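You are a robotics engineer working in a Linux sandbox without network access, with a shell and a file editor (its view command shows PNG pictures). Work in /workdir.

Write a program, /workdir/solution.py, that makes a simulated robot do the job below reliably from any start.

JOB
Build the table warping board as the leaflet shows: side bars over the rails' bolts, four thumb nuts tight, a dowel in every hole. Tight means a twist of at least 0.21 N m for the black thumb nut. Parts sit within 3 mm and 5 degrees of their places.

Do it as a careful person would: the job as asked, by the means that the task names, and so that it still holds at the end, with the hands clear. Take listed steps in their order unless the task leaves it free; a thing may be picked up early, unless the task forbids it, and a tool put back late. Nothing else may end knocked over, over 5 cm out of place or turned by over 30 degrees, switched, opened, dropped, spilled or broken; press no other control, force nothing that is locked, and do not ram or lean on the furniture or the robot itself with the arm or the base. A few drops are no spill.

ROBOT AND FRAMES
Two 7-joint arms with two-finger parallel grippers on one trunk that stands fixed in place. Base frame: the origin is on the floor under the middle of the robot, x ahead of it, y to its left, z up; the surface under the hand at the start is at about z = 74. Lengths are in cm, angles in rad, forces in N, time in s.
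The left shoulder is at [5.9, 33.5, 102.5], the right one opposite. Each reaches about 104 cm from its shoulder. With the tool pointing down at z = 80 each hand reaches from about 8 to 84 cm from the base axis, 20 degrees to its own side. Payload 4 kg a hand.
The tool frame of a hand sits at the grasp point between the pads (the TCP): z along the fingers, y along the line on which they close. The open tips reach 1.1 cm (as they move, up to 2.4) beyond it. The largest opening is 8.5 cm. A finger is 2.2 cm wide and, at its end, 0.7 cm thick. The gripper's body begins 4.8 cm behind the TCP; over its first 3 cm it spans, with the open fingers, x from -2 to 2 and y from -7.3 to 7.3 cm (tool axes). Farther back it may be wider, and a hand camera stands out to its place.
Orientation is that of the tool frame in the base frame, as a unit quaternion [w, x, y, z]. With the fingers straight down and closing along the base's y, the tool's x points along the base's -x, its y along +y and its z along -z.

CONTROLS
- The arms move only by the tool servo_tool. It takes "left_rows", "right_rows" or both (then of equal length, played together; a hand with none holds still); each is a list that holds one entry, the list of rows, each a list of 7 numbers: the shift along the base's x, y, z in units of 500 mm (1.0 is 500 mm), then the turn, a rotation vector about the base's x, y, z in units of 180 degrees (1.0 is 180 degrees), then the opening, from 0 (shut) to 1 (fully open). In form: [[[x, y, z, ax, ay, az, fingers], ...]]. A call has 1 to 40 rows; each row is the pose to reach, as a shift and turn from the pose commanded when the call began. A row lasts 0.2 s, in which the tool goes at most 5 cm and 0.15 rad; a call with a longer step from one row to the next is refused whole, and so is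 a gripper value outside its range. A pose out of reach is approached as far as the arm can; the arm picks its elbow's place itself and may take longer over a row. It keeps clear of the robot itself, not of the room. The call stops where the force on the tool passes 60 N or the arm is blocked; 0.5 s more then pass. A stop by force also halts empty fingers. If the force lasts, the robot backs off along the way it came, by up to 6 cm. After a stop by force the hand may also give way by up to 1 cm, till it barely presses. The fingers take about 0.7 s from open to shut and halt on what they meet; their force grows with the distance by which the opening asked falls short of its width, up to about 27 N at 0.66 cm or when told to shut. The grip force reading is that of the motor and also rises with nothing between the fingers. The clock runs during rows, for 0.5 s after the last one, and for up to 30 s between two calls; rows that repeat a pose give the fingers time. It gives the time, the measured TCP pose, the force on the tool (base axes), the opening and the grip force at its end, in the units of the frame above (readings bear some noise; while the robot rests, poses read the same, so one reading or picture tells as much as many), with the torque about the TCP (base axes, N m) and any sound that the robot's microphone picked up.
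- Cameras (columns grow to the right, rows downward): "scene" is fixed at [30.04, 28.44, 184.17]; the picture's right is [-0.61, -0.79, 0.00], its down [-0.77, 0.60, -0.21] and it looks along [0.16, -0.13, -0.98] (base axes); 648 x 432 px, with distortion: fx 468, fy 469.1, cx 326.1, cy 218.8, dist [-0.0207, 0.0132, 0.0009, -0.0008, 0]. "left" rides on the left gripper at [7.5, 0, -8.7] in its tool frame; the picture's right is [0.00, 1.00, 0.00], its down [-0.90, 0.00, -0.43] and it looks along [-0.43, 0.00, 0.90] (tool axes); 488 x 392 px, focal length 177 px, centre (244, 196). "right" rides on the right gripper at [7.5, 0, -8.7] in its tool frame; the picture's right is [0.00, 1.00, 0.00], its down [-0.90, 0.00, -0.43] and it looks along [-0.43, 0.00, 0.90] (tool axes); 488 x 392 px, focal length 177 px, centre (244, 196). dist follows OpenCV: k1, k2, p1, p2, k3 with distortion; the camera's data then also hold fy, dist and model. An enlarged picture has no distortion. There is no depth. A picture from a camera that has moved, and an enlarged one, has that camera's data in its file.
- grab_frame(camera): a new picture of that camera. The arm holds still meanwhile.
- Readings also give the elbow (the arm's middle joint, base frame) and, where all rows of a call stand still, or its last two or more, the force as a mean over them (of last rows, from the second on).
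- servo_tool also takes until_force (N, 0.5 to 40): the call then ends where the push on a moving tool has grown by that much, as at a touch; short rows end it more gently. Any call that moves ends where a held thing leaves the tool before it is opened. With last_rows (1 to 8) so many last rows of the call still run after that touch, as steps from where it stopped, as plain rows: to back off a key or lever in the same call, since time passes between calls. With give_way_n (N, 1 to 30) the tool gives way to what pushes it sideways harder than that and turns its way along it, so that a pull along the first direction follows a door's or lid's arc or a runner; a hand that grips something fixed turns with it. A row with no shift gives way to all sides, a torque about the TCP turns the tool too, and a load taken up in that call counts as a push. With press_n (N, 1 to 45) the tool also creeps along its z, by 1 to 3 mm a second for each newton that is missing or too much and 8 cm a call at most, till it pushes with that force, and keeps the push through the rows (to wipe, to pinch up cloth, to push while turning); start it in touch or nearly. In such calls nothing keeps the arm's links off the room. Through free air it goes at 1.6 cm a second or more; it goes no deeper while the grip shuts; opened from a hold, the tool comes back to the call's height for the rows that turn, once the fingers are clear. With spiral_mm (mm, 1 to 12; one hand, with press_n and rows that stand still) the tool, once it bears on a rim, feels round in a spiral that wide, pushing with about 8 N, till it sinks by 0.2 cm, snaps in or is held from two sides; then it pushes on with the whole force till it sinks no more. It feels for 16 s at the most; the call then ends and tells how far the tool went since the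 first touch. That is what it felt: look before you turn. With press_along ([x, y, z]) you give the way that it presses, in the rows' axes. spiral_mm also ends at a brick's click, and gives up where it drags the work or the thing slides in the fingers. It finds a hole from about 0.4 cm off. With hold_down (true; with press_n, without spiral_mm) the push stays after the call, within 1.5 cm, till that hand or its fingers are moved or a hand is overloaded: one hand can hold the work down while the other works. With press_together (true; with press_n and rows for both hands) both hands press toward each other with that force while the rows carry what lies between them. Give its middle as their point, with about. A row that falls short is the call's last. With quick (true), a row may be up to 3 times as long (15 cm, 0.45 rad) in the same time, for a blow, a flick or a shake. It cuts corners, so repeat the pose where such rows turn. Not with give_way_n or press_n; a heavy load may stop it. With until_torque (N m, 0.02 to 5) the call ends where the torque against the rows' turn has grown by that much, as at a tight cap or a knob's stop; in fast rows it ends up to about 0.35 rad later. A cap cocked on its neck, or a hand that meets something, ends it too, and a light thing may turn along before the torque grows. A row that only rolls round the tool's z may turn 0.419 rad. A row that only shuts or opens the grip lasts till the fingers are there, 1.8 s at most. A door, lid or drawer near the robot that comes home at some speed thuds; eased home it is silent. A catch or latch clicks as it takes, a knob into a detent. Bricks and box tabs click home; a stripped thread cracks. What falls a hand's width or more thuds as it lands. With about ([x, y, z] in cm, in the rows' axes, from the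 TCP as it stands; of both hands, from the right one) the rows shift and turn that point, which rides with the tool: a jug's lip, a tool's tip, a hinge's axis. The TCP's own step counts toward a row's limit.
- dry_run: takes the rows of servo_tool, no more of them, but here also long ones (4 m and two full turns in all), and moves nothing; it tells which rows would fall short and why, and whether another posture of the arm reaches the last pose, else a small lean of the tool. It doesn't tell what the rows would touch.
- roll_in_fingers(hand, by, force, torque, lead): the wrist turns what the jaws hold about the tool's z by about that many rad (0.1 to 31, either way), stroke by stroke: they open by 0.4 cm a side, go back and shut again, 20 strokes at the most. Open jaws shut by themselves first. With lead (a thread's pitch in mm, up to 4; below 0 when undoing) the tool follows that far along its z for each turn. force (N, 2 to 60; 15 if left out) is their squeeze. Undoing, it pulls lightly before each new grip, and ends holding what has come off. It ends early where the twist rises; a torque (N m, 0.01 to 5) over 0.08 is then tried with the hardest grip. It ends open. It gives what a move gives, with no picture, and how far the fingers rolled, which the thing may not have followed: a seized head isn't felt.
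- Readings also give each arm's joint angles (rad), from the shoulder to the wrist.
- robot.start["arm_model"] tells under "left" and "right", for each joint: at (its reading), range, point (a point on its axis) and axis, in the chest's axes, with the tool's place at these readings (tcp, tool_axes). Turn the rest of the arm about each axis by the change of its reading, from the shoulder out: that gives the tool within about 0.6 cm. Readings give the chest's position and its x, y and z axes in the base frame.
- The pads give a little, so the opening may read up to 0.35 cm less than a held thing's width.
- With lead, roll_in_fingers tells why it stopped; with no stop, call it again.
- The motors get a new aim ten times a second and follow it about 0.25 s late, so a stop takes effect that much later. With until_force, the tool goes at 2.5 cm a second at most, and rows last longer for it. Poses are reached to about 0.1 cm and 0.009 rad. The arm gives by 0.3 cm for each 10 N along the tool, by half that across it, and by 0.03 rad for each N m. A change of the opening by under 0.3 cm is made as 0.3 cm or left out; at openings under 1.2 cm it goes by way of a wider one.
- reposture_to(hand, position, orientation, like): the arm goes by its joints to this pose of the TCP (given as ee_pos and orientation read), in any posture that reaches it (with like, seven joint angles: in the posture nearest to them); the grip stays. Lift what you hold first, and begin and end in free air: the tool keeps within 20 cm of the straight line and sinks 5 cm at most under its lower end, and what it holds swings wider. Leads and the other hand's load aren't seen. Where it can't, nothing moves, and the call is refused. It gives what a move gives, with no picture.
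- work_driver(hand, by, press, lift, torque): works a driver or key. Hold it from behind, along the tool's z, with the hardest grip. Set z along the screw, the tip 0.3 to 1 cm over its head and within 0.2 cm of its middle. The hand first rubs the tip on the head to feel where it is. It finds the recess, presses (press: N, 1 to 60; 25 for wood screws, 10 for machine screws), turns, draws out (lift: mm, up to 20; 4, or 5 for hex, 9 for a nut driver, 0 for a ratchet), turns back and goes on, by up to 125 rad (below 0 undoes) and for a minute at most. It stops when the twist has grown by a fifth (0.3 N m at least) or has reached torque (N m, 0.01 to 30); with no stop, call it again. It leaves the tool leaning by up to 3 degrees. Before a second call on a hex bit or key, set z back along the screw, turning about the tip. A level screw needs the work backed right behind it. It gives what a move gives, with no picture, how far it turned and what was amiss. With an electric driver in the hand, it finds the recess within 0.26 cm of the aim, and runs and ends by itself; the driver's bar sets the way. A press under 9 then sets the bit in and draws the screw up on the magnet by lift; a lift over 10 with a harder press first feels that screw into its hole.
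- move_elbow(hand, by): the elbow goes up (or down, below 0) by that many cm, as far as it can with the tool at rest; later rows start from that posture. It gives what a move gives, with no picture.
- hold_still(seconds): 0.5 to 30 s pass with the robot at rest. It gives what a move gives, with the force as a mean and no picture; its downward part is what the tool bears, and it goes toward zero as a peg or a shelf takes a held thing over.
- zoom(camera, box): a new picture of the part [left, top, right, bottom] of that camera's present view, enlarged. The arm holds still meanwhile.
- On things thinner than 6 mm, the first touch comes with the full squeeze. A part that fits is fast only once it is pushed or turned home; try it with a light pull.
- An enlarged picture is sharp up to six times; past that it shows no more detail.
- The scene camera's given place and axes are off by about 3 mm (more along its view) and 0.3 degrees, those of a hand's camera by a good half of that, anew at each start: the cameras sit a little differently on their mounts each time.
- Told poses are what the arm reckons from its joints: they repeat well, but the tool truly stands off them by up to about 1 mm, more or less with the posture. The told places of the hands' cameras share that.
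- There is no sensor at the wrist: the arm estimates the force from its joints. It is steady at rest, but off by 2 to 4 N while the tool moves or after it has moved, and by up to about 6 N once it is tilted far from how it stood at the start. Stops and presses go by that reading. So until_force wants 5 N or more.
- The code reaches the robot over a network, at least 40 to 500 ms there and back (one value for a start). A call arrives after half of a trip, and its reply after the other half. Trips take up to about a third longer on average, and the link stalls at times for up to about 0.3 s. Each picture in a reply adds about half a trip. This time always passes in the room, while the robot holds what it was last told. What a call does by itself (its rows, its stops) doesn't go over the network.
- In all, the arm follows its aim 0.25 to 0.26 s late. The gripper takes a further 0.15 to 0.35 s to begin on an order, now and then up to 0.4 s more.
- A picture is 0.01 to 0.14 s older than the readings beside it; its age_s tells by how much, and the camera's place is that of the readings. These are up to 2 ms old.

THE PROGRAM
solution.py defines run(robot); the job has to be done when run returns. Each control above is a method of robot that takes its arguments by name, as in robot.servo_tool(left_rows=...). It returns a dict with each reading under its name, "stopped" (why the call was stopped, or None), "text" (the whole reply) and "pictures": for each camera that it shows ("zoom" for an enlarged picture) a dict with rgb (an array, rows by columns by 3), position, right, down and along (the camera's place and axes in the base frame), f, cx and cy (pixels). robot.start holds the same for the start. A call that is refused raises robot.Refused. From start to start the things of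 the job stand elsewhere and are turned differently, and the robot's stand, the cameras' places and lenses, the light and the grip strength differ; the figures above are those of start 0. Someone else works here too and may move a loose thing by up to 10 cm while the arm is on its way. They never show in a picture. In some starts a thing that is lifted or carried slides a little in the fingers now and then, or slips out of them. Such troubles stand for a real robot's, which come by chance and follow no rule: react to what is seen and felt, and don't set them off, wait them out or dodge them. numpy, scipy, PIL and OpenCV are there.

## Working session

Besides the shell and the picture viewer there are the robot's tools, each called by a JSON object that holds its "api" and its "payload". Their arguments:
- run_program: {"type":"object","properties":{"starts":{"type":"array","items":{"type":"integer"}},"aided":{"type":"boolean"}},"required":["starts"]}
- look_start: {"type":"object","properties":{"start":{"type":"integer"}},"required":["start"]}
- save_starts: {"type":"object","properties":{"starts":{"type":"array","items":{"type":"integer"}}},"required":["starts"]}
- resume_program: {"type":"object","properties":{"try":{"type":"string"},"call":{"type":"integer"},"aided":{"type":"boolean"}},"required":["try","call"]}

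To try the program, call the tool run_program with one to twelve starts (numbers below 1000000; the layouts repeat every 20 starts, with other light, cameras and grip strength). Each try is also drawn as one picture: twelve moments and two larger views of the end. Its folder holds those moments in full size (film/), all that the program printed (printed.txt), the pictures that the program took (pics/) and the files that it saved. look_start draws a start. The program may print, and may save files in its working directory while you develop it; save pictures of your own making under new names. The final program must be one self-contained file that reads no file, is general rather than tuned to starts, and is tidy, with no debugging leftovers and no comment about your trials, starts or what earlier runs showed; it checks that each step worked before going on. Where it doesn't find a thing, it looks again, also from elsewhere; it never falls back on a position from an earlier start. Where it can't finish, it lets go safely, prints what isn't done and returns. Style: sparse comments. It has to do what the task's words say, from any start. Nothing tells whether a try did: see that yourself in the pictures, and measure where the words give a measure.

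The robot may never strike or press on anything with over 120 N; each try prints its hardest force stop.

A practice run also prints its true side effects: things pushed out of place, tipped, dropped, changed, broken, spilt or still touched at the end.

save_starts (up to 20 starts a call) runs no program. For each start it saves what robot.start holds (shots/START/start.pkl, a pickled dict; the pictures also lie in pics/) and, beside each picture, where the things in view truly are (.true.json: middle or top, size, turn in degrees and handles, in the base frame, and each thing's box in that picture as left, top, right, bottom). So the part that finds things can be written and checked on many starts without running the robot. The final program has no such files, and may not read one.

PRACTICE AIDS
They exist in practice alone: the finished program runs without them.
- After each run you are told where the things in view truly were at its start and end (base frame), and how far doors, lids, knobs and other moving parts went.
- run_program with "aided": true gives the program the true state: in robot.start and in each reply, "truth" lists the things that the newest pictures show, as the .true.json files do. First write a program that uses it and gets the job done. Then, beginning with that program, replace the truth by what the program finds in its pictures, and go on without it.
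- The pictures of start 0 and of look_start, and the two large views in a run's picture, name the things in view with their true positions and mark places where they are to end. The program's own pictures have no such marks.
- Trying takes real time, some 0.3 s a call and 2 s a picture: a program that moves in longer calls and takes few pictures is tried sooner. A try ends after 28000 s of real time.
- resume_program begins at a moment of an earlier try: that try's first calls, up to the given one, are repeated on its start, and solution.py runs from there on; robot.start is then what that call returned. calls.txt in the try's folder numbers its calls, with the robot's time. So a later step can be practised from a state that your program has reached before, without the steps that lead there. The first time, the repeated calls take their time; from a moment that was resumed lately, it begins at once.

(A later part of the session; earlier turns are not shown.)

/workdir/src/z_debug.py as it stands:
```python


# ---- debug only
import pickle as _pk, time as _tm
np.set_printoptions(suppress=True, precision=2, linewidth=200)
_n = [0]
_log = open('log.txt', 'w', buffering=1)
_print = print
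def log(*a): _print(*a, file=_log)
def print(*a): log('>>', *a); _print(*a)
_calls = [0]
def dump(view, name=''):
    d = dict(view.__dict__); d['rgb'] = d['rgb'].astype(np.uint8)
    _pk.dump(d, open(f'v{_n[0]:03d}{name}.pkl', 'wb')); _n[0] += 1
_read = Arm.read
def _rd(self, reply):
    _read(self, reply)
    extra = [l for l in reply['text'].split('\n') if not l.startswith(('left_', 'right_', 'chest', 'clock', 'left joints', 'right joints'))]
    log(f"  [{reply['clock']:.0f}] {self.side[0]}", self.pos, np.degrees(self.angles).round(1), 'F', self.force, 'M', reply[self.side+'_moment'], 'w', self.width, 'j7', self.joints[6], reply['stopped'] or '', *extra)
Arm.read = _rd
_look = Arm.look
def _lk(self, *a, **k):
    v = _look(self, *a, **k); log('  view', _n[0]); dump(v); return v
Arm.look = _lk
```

View /workdir/tmp/m.png

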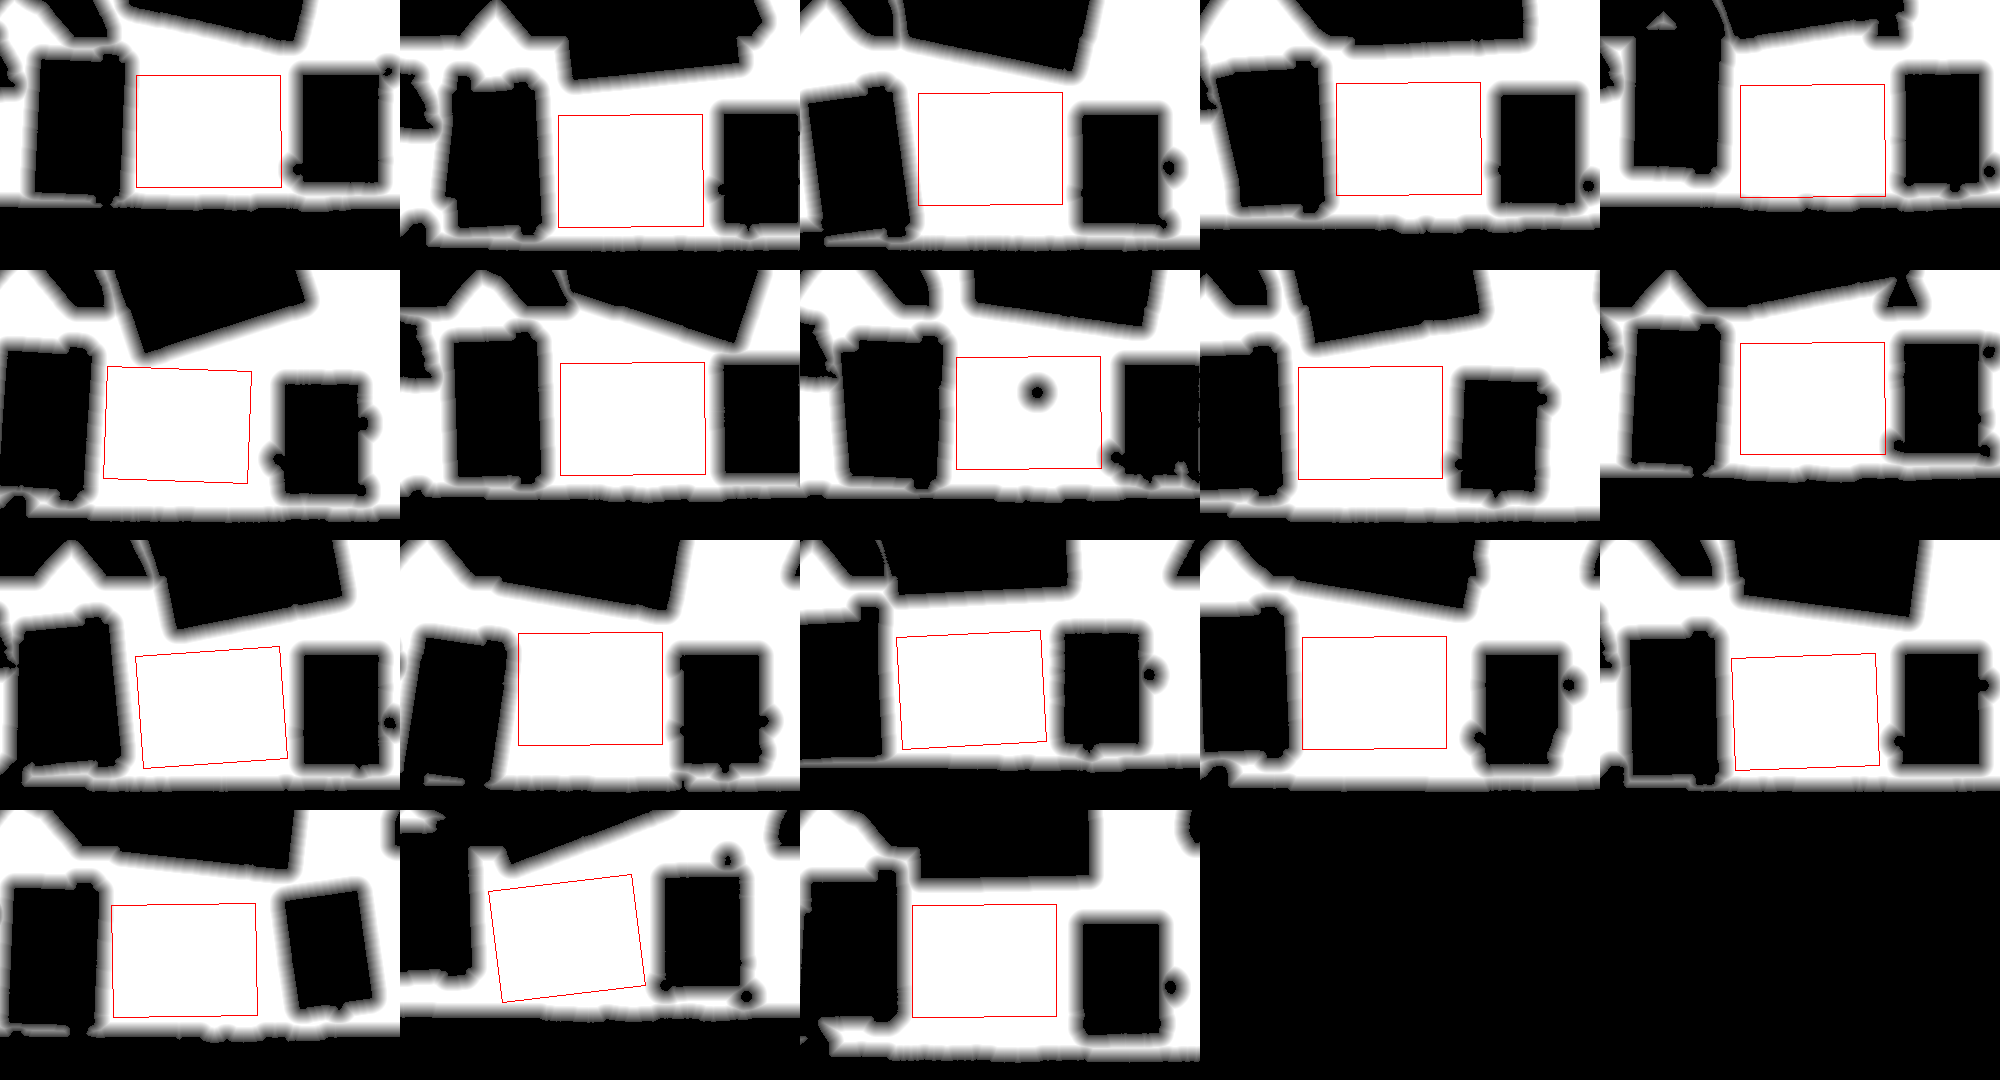

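```bash
cd /workdir && ls && cat build.sh && wc -l src/* && cat src/a_core.py
```

```text
build.sh
lib0.py
pics
runs
shots
solution.py
src
start0
tmp
#!/bin/bash
# ./build.sh            final program;  ./build.sh debug [extra.py]
cd /workdir
cat src/[a-y]_*.py > solution.py
if [ -n "$1" ]; then cat src/z_debug.py >> solution.py; fi
if [ -n "$2" ]; then cat $2 >> solution.py; fi
python3 -c "import ast;ast.parse(open('solution.py').read())"
  306 src/a_core.py
   92 src/a_image.py
  192 src/b_beams.py
   32 src/c_calib.py
   66 src/d_nuts.py
   80 src/e_dowels.py
  104 src/f_plan.py
   24 src/z_debug.py
  896 total
"""Builds the table warping board: rails, side bars, thumb nuts, dowels. Lengths in cm, angles in rad."""
import itertools

import cv2
import numpy as np
from scipy import ndimage
from scipy.optimize import least_squares
from scipy.spatial.transform import Rotation

PI = np.pi
UP = np.array([0.0, 0.0, 1.0])
FULL_OPENING = 8.5
WRIST_LENGTH = 31.0
CAMERA_PLACE = np.array([7.5, 0.0, -8.8])
CAMERA_AXES = Rotation.from_euler("y", -0.4445).as_matrix() @ np.array([[0, -1, 0], [1, 0, 0], [0, 0, 1.0]])


class Trouble(Exception):
    """A step did not work out as it should."""


def wrap(angle, period=2 * PI):
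    return (angle + period / 2) % period - period / 2


def unit(angle):
    return np.array([np.cos(angle), np.sin(angle), 0.0])


def about_z(angle):
    return Rotation.from_euler("z", angle).as_matrix()


def at_height(point, z):
    return np.array([point[0], point[1], z], float)


def tool_axes(angles):
    """Axes of a tool that points down at angles (yaw, pitch, roll) = 0."""
    return Rotation.from_euler("ZYX", angles).as_matrix() @ np.diag([-1.0, 1.0, -1.0])


def tool_angles(axes, near_yaw):
    yaw, pitch, roll = Rotation.from_matrix(axes @ np.diag([-1.0, 1.0, -1.0])).as_euler("ZYX")
    return np.array([near_yaw + wrap(yaw - near_yaw), pitch, roll])


def circle(count):
    return np.array([unit(angle) for angle in np.linspace(0, 2 * PI, count, endpoint=False)])


def plane_grid(centre, half, step):
    """Points of a level patch; rows run along x and columns along y."""
    half = np.broadcast_to(half, 2)
    x, y = np.meshgrid(*(np.arange(-h, h + 1e-6, step) for h in half), indexing="ij")
    return np.stack([x, y, 0 * x], -1) + centre


def apart(a, b):
    """Level distance."""
    return np.linalg.norm(np.asarray(a)[..., :2] - np.asarray(b)[..., :2], axis=-1)


def tip_depth(opening):
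    """How far the fingertips reach beyond the TCP."""
    return np.interp(opening, [2.0, 3.4, 4.6, 6.0, 8.5], [2.41, 2.3, 2.16, 1.9, 1.07])


def facing(point, distance, angles, ahead=1.5):
    """The tool pose that has the point that far beyond the TCP and a little toward the camera."""
    return np.r_[point - tool_axes(angles) @ [ahead, 0, distance], angles]


class Pose:
    def __init__(self, pos, axes):
        self.pos, self.axes = np.array(pos, float), np.array(axes, float)

    @classmethod
    def flat(cls, pos, yaw):
        return cls(pos, about_z(yaw))

    def __call__(self, points):
        return self.pos + np.asarray(points, float) @ self.axes.T

    def __mul__(self, other):
        return Pose(self(other.pos), self.axes @ other.axes)

    def inverse(self):
        return Pose(-self.pos @ self.axes, self.axes.T)

    def nudged(self, change):
        return self * Pose(change[:3], Rotation.from_rotvec(change[3:]).as_matrix())

    @property
    def yaw(self):
        return np.arctan2(self.axes[1, 0], self.axes[0, 0])

    @property
    def tilt(self):
        return np.arccos(min(abs(self.axes[2, 2]), 1.0))


class View:
    """A picture of a hand camera with the tool pose that it was taken from."""

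    def __init__(self, picture, tcp, mount):
        self.rgb = np.asarray(picture["rgb"], np.float32)
        self.f = picture["f"]
        self.centre = np.array([picture["cx"], picture["cy"]])
        left, _, right = np.linalg.svd(np.stack([picture[k] for k in ("right", "down", "along")], 1))
        self.tool = left @ right @ CAMERA_AXES.T
        self.tcp = np.array(tcp, float)
        self.set_mount(mount)

    def set_mount(self, mount):
        self.origin = self.tcp + self.tool @ (CAMERA_PLACE + mount[:3])
        self.axes = self.tool @ Rotation.from_rotvec(mount[3:]).as_matrix() @ CAMERA_AXES

    def project(self, points):
        local = (np.asarray(points, float) - self.origin) @ self.axes
        return self.centre + self.f * local[..., :2] / np.maximum(local[..., 2:], 1e-3)

    def rays(self, pixels):
        flat = (np.asarray(pixels, float) - self.centre) / self.f
        return np.concatenate([flat, np.ones_like(flat[..., :1])], -1) @ self.axes.T

    def on_plane(self, pixels, z):
        rays = self.rays(pixels)
        return self.origin + rays * ((z - self.origin[2]) / rays[..., 2])[..., None]

    def sample(self, points, image=None):
        """Colours where the points fall in the picture; NaN outside it."""
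        pixels = (self.project(points) - 0.5).astype(np.float32)
        image = self.rgb if image is None else image
        return cv2.remap(image, pixels[..., 0], pixels[..., 1], cv2.INTER_LINEAR, borderValue=(np.nan,) * 4)

    def in_front(self, points):
        """Whether the points lie in the part of the picture that the gripper leaves free."""
        local = (points - self.origin) @ self.axes
        return local[..., 1] < 0.13 * local[..., 2]

    def patch(self, z, step, half=45):
        """A level grid over what the picture shows."""
        width, height = self.rgb.shape[1::-1]
        return plane_grid(self.on_plane([width / 2, height / 3], z), min(half * 200 / self.f + 4, half), step)


class Arm:
    def __init__(self, robot, side):
        self.robot, self.side = robot, side
        model = robot.start["arm_model"][side]
        self.shoulder = np.array(robot.start["chest position"]) + np.array(model["point"][1])
        self.calibrated = False
        self.roll_sign = -np.sign(np.dot(model["axis"][6], model["tool_axes"][2]))
        self.lens = robot.start["pictures"].get(side) or robot.grab_frame(camera=side)["pictures"][side]
        self.mount = np.zeros(6)
        self.read(robot.start)
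        self.opening = min(self.width, FULL_OPENING)
        self.adopt()

    def read(self, reply):
        self.pos = np.array(reply[self.side + "_ee_pos"], float)
        w, x, y, z = reply[self.side + "_orientation"]
        self.axes = Rotation.from_quat([x, y, z, w]).as_matrix()
        self.force = np.array(reply[self.side + "_ft_force"], float)
        self.width = reply[self.side + "_gripper_width"]
        self.joints = np.array(reply[self.side + "_joint angles"], float)
        self.angles = tool_angles(self.axes, self.easy_yaw(self.pos) + self.roll_sign * self.joints[6])
        self.reply = reply

    def adopt(self, share=1.0):
        """Draws the reckoned command toward the measured pose."""
        if share == 1.0:
            self.aim = np.r_[self.pos, self.angles]
        else:
            self.aim = self.aim + share * (np.r_[self.pos, self.angles] - self.aim)

    def easy_yaw(self, point):
        """The yaw at which the last joint is in the middle of its range."""
        return PI + np.arctan2(point[1] - self.shoulder[1], point[0] - self.shoulder[0])

    def yaw_near(self, point, yaw, period=2 * PI):
        easy = self.easy_yaw(point)
        return easy + wrap(yaw - easy, period)

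    def reach_margin(self, point, angles=(0, 0, 0)):
        wrist = np.asarray(point, float) - WRIST_LENGTH * tool_axes(angles)[:, 2]
        span = np.linalg.norm(wrist - self.shoulder, axis=-1)
        return np.minimum(span - 24.5, 72.0 - span)

    def pose_for(self, goal, held):
        """The pose that brings a held thing to its goal, with the yaw that is nearest to the present one."""
        hand = goal * held.inverse()
        return np.r_[hand.pos, tool_angles(hand.axes, self.aim[3])]

    def pose(self, pos=None, yaw=None, pitch=None, roll=None):
        pose = self.aim.copy()
        if pos is not None:
            pose[:3] = pos
        if yaw is not None:
            pose[3:] = yaw, 0.0, 0.0
        if pitch is not None:
            pose[4] = pitch
        if roll is not None:
            pose[5] = roll
        return pose

    def play(self, poses, **options):
        """One servo call through the poses, one a row."""
        start = tool_axes(self.aim[3:])
        rows = [[*((pose[:3] - self.aim[:3]) / 50),
                 *(Rotation.from_matrix(tool_axes(pose[3:]) @ start.T).as_rotvec() / PI),
                 self.opening / FULL_OPENING] for pose in poses]
        reply = self.robot.servo_tool(**{self.side + "_rows": [np.array(rows).tolist()]}, **options)
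        self.read(reply)
        self.aim = np.array(poses[-1], float)
        miss = np.r_[self.pos, self.angles] - self.aim
        arrived = not reply["stopped"] and np.linalg.norm(miss[:3]) < 0.6 and np.abs(miss[3:]).max() < 0.06
        self.adopt(0.15 if arrived and "press_n" not in options else 1.0)
        return arrived

    def follow(self, waypoints, speed=18.0, opening=None, rest=0, **options):
        """Straight legs through the waypoints; tells whether the last one was reached."""
        if opening is not None:
            self.opening = float(np.clip(opening, 0, FULL_OPENING))
        poses, last = [], self.aim
        for target in waypoints:
            step = target - last
            count = max(np.linalg.norm(step[:3]) / (0.2 * speed), np.abs(step[3:]).sum() / 0.14, 1)
            count = int(np.ceil(count - 1e-6))
            poses += [last + step * (k + 1) / count for k in range(count)]
            last = target
        poses += [last] * rest
        while poses:
            count = 1
            while (count < min(40, len(poses)) and np.abs(poses[count][:3] - self.aim[:3]).max() < 48
                   and np.abs(poses[count][3:] - self.aim[3:]).sum() < 3.0):
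                count += 1
            if not self.play(poses[:count], **options):
                return False
            poses = poses[count:]
        return True

    def move(self, pos=None, yaw=None, pitch=None, roll=None, **options):
        return self.follow([self.pose(pos, yaw, pitch, roll)], **options)

    def settle(self, target, tolerance=0.03, turn_tolerance=0.01, tries=4, **options):
        """Goes to a pose and works off what friction leaves of the way."""
        if not self.follow([target], **options):
            return False
        for _ in range(tries):
            miss = target - np.r_[self.pos, self.angles]
            if np.linalg.norm(miss[:2]) < tolerance and np.abs(miss[3:]).max() < turn_tolerance:
                break
            self.play([self.aim + 0.8 * miss])
        return True

    def travel(self, target, height, **options):
        """Up to the height, across and down."""
        start, end = self.aim.copy(), target.copy()
        start[2], end[2] = max(start[2], height), max(end[2], height)
        legs = [b for a, b in zip((self.aim, start, end), (start, end, target)) if np.abs(b - a).max() > 1e-6]
        return self.follow(legs or [target], **options)

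    def grip(self, opening):
        self.move(opening=opening)

    @property
    def hand(self):
        return Pose(self.pos, self.axes)

    def go(self, target, height=0.0, **options):
        if not self.travel(target, height, **options):
            raise Trouble(f"the {self.side} hand did not get where it should ({self.reply['stopped'] or 'out of reach'})")

    def lower(self, z, speed=1.5, force=6):
        """Goes down to a height unless a touch stops it twice in one place; gives the way that is left."""
        for _ in range(4):
            before = self.pos[2]
            if self.move(at_height(self.aim, z), speed=speed, until_force=force) or before - self.pos[2] < 0.12:
                break
        return self.pos[2] - z

    def check_hold(self, width, name):
        if abs(self.width - width) > 0.4:
            raise Trouble(f"the {name} is not in the fingers")

    def viewpoint(self, point, distance, yaw=None, ahead=1.5):
        """The most upright pose within reach that has the point in plain view, that far beyond the TCP."""
        yaw = self.easy_yaw(point) if yaw is None else yaw
        poses = [facing(point, distance, (yaw, pitch, 0), ahead) for pitch in (0, 0.15, -0.15, 0.3, -0.3, 0.45, 0.6)]
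        return max(poses, key=lambda pose: min(self.reach_margin(pose[:3], pose[3:]), 0.5))

    def look(self, points=None, margin=0.0):
        """A picture, enlarged around the points where they are given."""
        if points is None:
            return View(self.robot.grab_frame(camera=self.side)["pictures"][self.side], self.pos, self.mount)
        points = (np.reshape(points, (-1, 1, 3)) + margin * circle(8)).reshape(-1, 3)
        local = (self.hand.inverse()(points) - CAMERA_PLACE) @ CAMERA_AXES
        pixels = [self.lens["cx"], self.lens["cy"]] + self.lens["f"] * local[:, :2] / np.maximum(local[:, 2:], 1.0)
        half = np.array(self.lens["rgb"].shape[1::-1]) / 2
        low, high = np.clip(pixels.min(0), 0, 2 * half), np.clip(pixels.max(0), 0, 2 * half)
        size = half * np.clip(np.max((high - low) / (2 * half)), 1 / 6, 0.99)
        middle = np.clip((low + high) / 2, size, 2 * half - size)
        reply = self.robot.zoom(camera=self.side, box=np.r_[middle - size, middle + size].tolist())
        return View(reply["pictures"]["zoom"], self.pos, self.mount)
```

```bash
cd /workdir && cat src/a_image.py src/b_beams.py src/c_calib.py
```

```text
def blurred(image, sigma):
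    return cv2.GaussianBlur(image, (0, 0), sigma)


def brightness(rgb):
    return np.log(rgb.mean(-1) + 6)


def redness(rgb):
    return np.log((rgb[..., 0] + 4) / (rgb[..., 1] + 4))


def greenness(rgb):
    """High on the table, near zero on grey things, whatever the colour cast."""
    return np.log((rgb[..., 1] + 4) ** 2 / ((rgb[..., 0] + 4) * (rgb[..., 2] + 4)))


def wood_light(rgb):
    """Highest on the upper faces of the rails and bars."""
    return rgb[..., 0] - 0.6 * rgb[..., 1]


def paleness(rgb):
    """Higher on the dowels than on their rack, also in glaring light."""
    return np.log(0.3 * rgb[..., 1] + 0.7 * rgb[..., 2] + 6)


def tint(rgb):
    """Colour as brightness and two hues, scaled so that 1 is a clear difference."""
    return np.stack([brightness(rgb) / 0.25, redness(rgb) / 0.14, greenness(rgb) / 0.22], -1)


def ring_mean(image, inner, outer):
    size = int(np.ceil(outer))
    distance = np.hypot(*np.mgrid[-size:size + 1, -size:size + 1])
    kernel = ((distance >= inner) & (distance <= outer)).astype(np.float32)
    return cv2.filter2D(image.astype(np.float32), -1, kernel / kernel.sum())


def shifted_round(image, radius, count):
    """For each cell, the values on a circle around it."""
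    return np.stack([np.roll(image, np.round(radius * way[:2]).astype(int), (0, 1)) for way in circle(count)])


def peaks(image, threshold, spacing):
    cells = np.argwhere((image == ndimage.maximum_filter(image, spacing)) & (image > threshold))
    return tuple(cells[np.argsort(-image[tuple(cells.T)])].T)


def summit(values, offsets):
    """Where each row of values peaks, and whether that is a true peak."""
    best = 1 + values[:, 1:-1].argmax(1)
    before, top, after = (values[np.arange(len(best)), best + k] for k in (-1, 0, 1))
    shift = np.clip(0.5 * (before - after) / np.minimum(before - 2 * top + after, -1e-6), -0.5, 0.5)
    return offsets[best] + shift * (offsets[1] - offsets[0]), top >= np.maximum(before, after)


def slopes(profiles, offsets, blur):
    sigma = max(blur / (offsets[1] - offsets[0]), 1)
    return ndimage.gaussian_filter1d(np.nan_to_num(profiles), sigma, 1, order=1, mode="nearest")


def steepest(profiles, offsets, blur):
    """Where each profile rises most steeply, and whether that can be trusted."""
    found, good = summit(slopes(profiles, offsets, blur), offsets)
    return found, good & np.isfinite(profiles).all(1)


def soften(errors):
    """Keeps stray edge points from pulling a fit."""
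    return np.sign(errors) * np.sqrt(np.log1p(errors ** 2))


def fit_circle(view, image, centre, radius, search):
    """The level circle near the centre where the image rises going outward, and the share of it that shows."""
    pixel = np.linalg.norm(view.origin - centre) / view.f
    around = circle(40)
    spots = plane_grid(centre, search, 0.06).reshape(-1, 1, 3)
    inner, outer = (view.sample(spots + (radius + gap) * around, image) for gap in (-0.1, 0.1))
    rise = np.nan_to_num(outer - inner)
    centre = spots[np.argmax(np.clip(rise, None, np.percentile(rise, 97)).mean(1)), 0]
    for reach in (0.16, 0.1):
        offsets = np.linspace(-1, 1, 31) * (reach + pixel)
        profiles = view.sample(centre + around[:, None] * (radius + offsets)[:, None], image)
        found, good = steepest(profiles, offsets, 1.2 * pixel)
        good &= profiles[:, -6:].mean(1) - profiles[:, :6].mean(1) > 0.08
        ways = np.c_[around[:, :2], np.ones(40)][good]
        fit = least_squares(lambda v: np.r_[soften((ways @ v - found[good]) / 0.03), v / [1, 1, 0.02]], np.zeros(3))
        centre = centre + [*fit.x[:2], 0]
    return centre, np.sum(np.abs(ways @ fit.x - found[good]) < 0.03 + 0.5 * pixel) / 40


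THICK, LAP, BOLT_TOP, HOLE_RADIUS = 2.4, 1.2, 3.4, 0.62


class Shape:
    """Edges of a wooden part as points with outward normals; the origin is the middle of its underside."""

    def __init__(self, name, length, holes):
        self.name, self.length = name, length
        self.holes = np.array([[x, y, THICK] for x, y in holes])
        self.points, self.normals, self.drops = np.zeros((0, 3)), np.zeros((0, 3)), np.zeros(0)
        self.groups = np.zeros(0, int)
        for k, hole in enumerate(self.holes):
            self.add_circle(hole, HOLE_RADIUS, k)

    @property
    def corners(self):
        return np.array([[x * self.length / 2, y, THICK] for x in (-1, 1) for y in (-2, 2)])

    def spine(self, pitch=1.0):
        return np.array([[x, 0, THICK] for x in np.arange(2 - self.length / 2, self.length / 2 - 1.9, pitch)])

    def add(self, points, normals, drop, group):
        self.points = np.vstack([self.points, points])
        self.normals = np.vstack([self.normals, np.broadcast_to(normals, points.shape)])
        self.drops = np.r_[self.drops, np.full(len(points), drop)]
        self.groups = np.r_[self.groups, np.full(len(points), group)]

    def add_circle(self, centre, radius, group):
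        around = circle(int(40 * radius))
        self.add(centre + radius * around, -around, 0.0, group)

    def add_line(self, start, end, normal, pitch=0.6, group=-1):
        count = int(np.linalg.norm(np.subtract(end, start)) / pitch) + 1
        self.add(np.linspace(start, end, count), normal, start[2], group)


def rail_shape(name, holes):
    shape = Shape(name, 36.0, [(x, 0) for x in holes])
    for side in (-1, 1):
        shape.add_line([-13.5, 2 * side, THICK], [13.5, 2 * side, THICK], [0, side, 0])
        shape.add_line([18 * side, -1.6, LAP], [18 * side, 1.6, LAP], [side, 0, 0], 0.25, -2)
        for end in (-1, 1):
            shape.add_line([15 * end, 2 * side, LAP], [17.7 * end, 2 * side, LAP], [0, side, 0], 0.4)
    return shape


def bar_shape():
    shape = Shape("side bar", 28.0, [(x, 0) for x in (-6.6, -2.2, 2.2, 6.6)])
    for side in (-1, 1):
        shape.add_line([-13.6, 2 * side, THICK], [13.6, 2 * side, THICK], [0, side, 0])
        shape.add_line([14 * side, -1.6, THICK], [14 * side, 1.6, THICK], [side, 0, 0], 0.25, -2)
        shape.add_circle(np.array([12 * side, 0, THICK]), 0.37, -3)
    return shape


HEAD, FOOT, BAR = rail_shape("head rail", (-10, -5, 0)), rail_shape("foot rail", (8,)), bar_shape()


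def find_holes(view, z):
    """Dark round spots in wood."""
    step = 0.15
    grid = view.patch(z, step)
    rgb = np.nan_to_num(view.sample(grid))
    light = wood_light(rgb)
    around = ring_mean(light, 0.9 / step, 1.4 / step)
    response = 1 - (ring_mean(light, 0, 0.45 / step) + 2) / (around + 2)
    wood = ring_mean(redness(blurred(rgb, 1.0)) > 0.22, 0.9 / step, 1.4 / step)
    return grid[peaks(response * (wood > 0.9), 0.2, 13)][:40]


def edge_contrast(view, shape, poses, gap):
    """For each pose and edge point, how clearly wood ends there (up to 1); NaN out of view."""
    light = wood_light(view.rgb)
    light = np.dstack([light, redness(blurred(view.rgb, 1.0))])
    sides = [view.sample(np.stack([pose(shape.points + s * gap * shape.normals) for pose in poses]), light)
             for s in (-1, 1)]
    step = (sides[0][..., 0] - sides[1][..., 0]) / (np.abs(sides[0][..., 0]) + 5)
    return np.clip(step / 0.3, -0.3, 1) * (sides[0][..., 1] > 0.2)


def match(view, shape, poses, gap):
    """Agreement of the outline, the ends and the holes with the picture, for each pose."""
    contrast = np.nan_to_num(edge_contrast(view, shape, poses, gap), nan=0.3)
    parts = [shape.groups == -1, shape.groups == -2, shape.groups >= 0]
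    return sum(weight * contrast[:, part].mean(1) for weight, part in zip((0.45, 0.15, 0.4), parts))


def best_of(view, shape, poses, gap):
    scores = np.concatenate([match(view, shape, poses[k:k + 4000], gap) for k in range(0, len(poses), 4000)])
    return poses[int(np.argmax(scores))]


def best_near(view, shape, pose, reach=0.6, step=0.15):
    """The best match on a grid of small shifts and turns."""
    shifts = np.arange(-reach, reach + 1e-6, step)
    poses = [pose * Pose.flat([x, y, 0], a / 14) for x, y, a in itertools.product(shifts, repeat=3)]
    return best_of(view, shape, poses, 1.2 * step)


def edge_pixels(view, shape, pose, reach, use=None):
    """Finds the edges within reach of where the pose puts them: indices and pixels."""
    eye = pose.inverse()(view.origin) - shape.points
    face = shape.drops * np.sum(eye * shape.normals, 1) / eye[:, 2]
    offsets = np.linspace(-1, 1, 41) * (reach + 0.06)
    lines = pose(shape.points[:, None] + offsets[:, None] * shape.normals[:, None])
    rgb = view.sample(lines)
    light = wood_light(rgb)
    pixel = np.linalg.norm(eye, axis=1).mean() / view.f
    found, good = steepest(-light, offsets, pixel)
    good &= redness(rgb[:, :5].mean(1)) > 0.2
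    good &= (light[:, :8].mean(1) - light[:, -8:].mean(1) > 0.1 * light[:, :8].mean(1))
    good &= (face < -0.02) | (face > reach + 0.1) | (shape.drops == 0)
    if use is not None:
        good &= use
    index = np.flatnonzero(good)
    return index, view.project(pose(shape.points[index] + found[index, None] * shape.normals[index]))


def edge_errors(view, shape, pose, index, pixels):
    eye, rays = pose.inverse()(view.origin), view.rays(pixels) @ pose.axes
    points = shape.points[index]
    hits = eye + rays * ((points[:, 2] - eye[2]) / rays[:, 2])[:, None]
    return np.sum((hits - points) * shape.normals[index], 1)


LEVEL = np.array([1.0, 1.0, 0.1, 0.003, 0.003, 0.1])


def fit_edges(views, shape, pose, freedom=LEVEL, use=None, reaches=(0.25, 0.12, 0.08)):
    """Refines a pose; freedom gives the expected size of each of its errors. Also returns the edge points that fit."""
    start, change = pose, np.zeros(6)
    inliers = np.zeros(len(shape.points), bool)
    for reach in reaches:
        seen = []
        for view in views:
            pixel = np.linalg.norm(view.origin - pose.pos) / view.f
            seen.append((view, max(0.4 * pixel, 0.015), *edge_pixels(view, shape, pose, max(reach, 1.5 * pixel), use)))

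        def errors(values):
            trial = start.nudged(values)
            return [edge_errors(v, shape, trial, index, pixels) / noise for v, noise, index, pixels in seen]

        def costs(values):
            return np.r_[soften(np.concatenate(errors(values)) / max(reach / 0.1, 1)), values / freedom]

        change = least_squares(costs, change, x_scale=[1, 1, 1, 0.1, 0.1, 0.1], max_nfev=25).x
        pose = start.nudged(change)
        inliers[:] = False
        for (_, _, index, _), error in zip(seen, errors(change)):
            inliers[index[np.abs(error) < 2.5]] = True
    return pose, inliers


def find_beams(view, shape, base_z):
    """Poses of the parts of this shape in a picture with their scores, best first."""
    anchors = shape.holes[:max(1, len(shape.holes) // 2 + 1)] * [1, 1, 0]
    guesses = [Pose.flat(at_height(hole, base_z), yaw) * Pose.flat(-anchor, 0)
               for hole in find_holes(view, base_z + THICK) for anchor in anchors
               for yaw in np.arange(0, 2 * PI, 0.035)]
    if not guesses:
        return []
    scores = np.concatenate([match(view, shape, guesses[k:k + 4000], 0.35) for k in range(0, len(guesses), 4000)])
    found = []
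    for k in np.argsort(-scores)[:300]:
        if scores[k] > 0.4 and len(found) < 5 and all(np.linalg.norm(guesses[k].pos - p.pos) > 2 for p in found):
            found.append(guesses[k])
    results = []
    for pose in found:
        pose = best_near(view, shape, pose, 0.3)
        pose, _ = fit_edges([view], shape, pose, LEVEL * [1, 1, 5, 1, 1, 1], reaches=(0.3, 0.2))
        results.append((match(view, shape, [pose], 0.25)[0], pose))
    return sorted(results, key=lambda result: -result[0])


def fit_held_beam(view, shape, pose):
    """The pose of a beam in the fingers, where it may have slid or swung."""
    pivot = Pose.flat([0, 0, THICK - 0.8], 0)
    for steps in ([0], np.arange(-5, 6)):
        trials = [(pose * pivot).nudged([0.2 * x, 0, -0.15 * z, 0, 0.025 * swing, 0]) * pivot.inverse()
                  for x, z, swing in itertools.product(steps, repeat=3)]
        found, inliers = fit_edges([view], shape, best_of(view, shape, trials, 0.15),
                                   np.array([0.3, 0.1, 0.3, 0.004, 0.04, 0.01]), reaches=(0.2, 0.1, 0.06))
        local = (found(shape.points) - view.tcp) @ view.tool
        shown = (local[:, 0] > 1.3) & (local[:, 0] < 9.8)
        log("held", inliers[shown].mean(), (pose.inverse() * found).pos, found.tilt)
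        if inliers[shown].mean() > 0.8:
            return found
    if inliers[shown].mean() < 0.5:
        raise Trouble(f"the {shape.name} cannot be made out in the fingers")
    return found


def calibrate(arm, bar, height):
    """Finds how the camera sits on the hand by looking at a side bar from several sides."""
    middle = bar([0, 0, THICK])
    easy = arm.easy_yaw(middle)
    views, marks = [], []
    for distance, turn, pitch, roll in ((24, 0, 0, 0), (16, 0, -0.35, 0), (16, 0, 0.35, 0), (14, 1.5, 0, 0),
                                        (17, 0.7, 0, 0.3), (17, -0.7, 0, -0.3), (14, -1.5, 0, 0)):
        target = facing(middle, distance, (easy + turn, pitch, roll))
        if arm.reach_margin(target[:3], target[3:]) < 0 or not arm.travel(target, height):
            continue
        view = arm.look(bar(BAR.holes), 4.0)
        pose, inliers = fit_edges([view], BAR, best_near(view, BAR, bar), np.array([1, 1, 0.5, 0.02, 0.02, 0.1]))
        marks += [(view, hole, view.project(pose(hole)))
                  for k, hole in enumerate(BAR.holes) if inliers[BAR.groups == k].mean() > 0.6]
        views.append(view)
    if len({id(view) for view, _, _ in marks}) < max(4, len(views) - 1):
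        raise Trouble("the camera could not be checked against a side bar")

    def errors(values):
        pose = bar.nudged(np.r_[values[6:9], 0, 0, values[9]])
        for view in views:
            view.set_mount(values[:6])
        misses = [view.on_plane(pixel, pose(hole)[2]) - pose(hole) for view, hole, pixel in marks]
        return np.r_[np.array(misses)[:, :2].ravel() / 0.05, values[:3] / 0.18, values[3:6] / 0.004]

    fit = least_squares(errors, np.zeros(10), loss="soft_l1")
    log("calib", len(marks), fit.x, fit.fun[:-6].std() * 0.05)
    if np.percentile(np.abs(fit.fun), 90) > 3:
        raise Trouble("the side bar moved while the camera was checked")
    arm.mount, arm.calibrated = fit.x[:6], True
```

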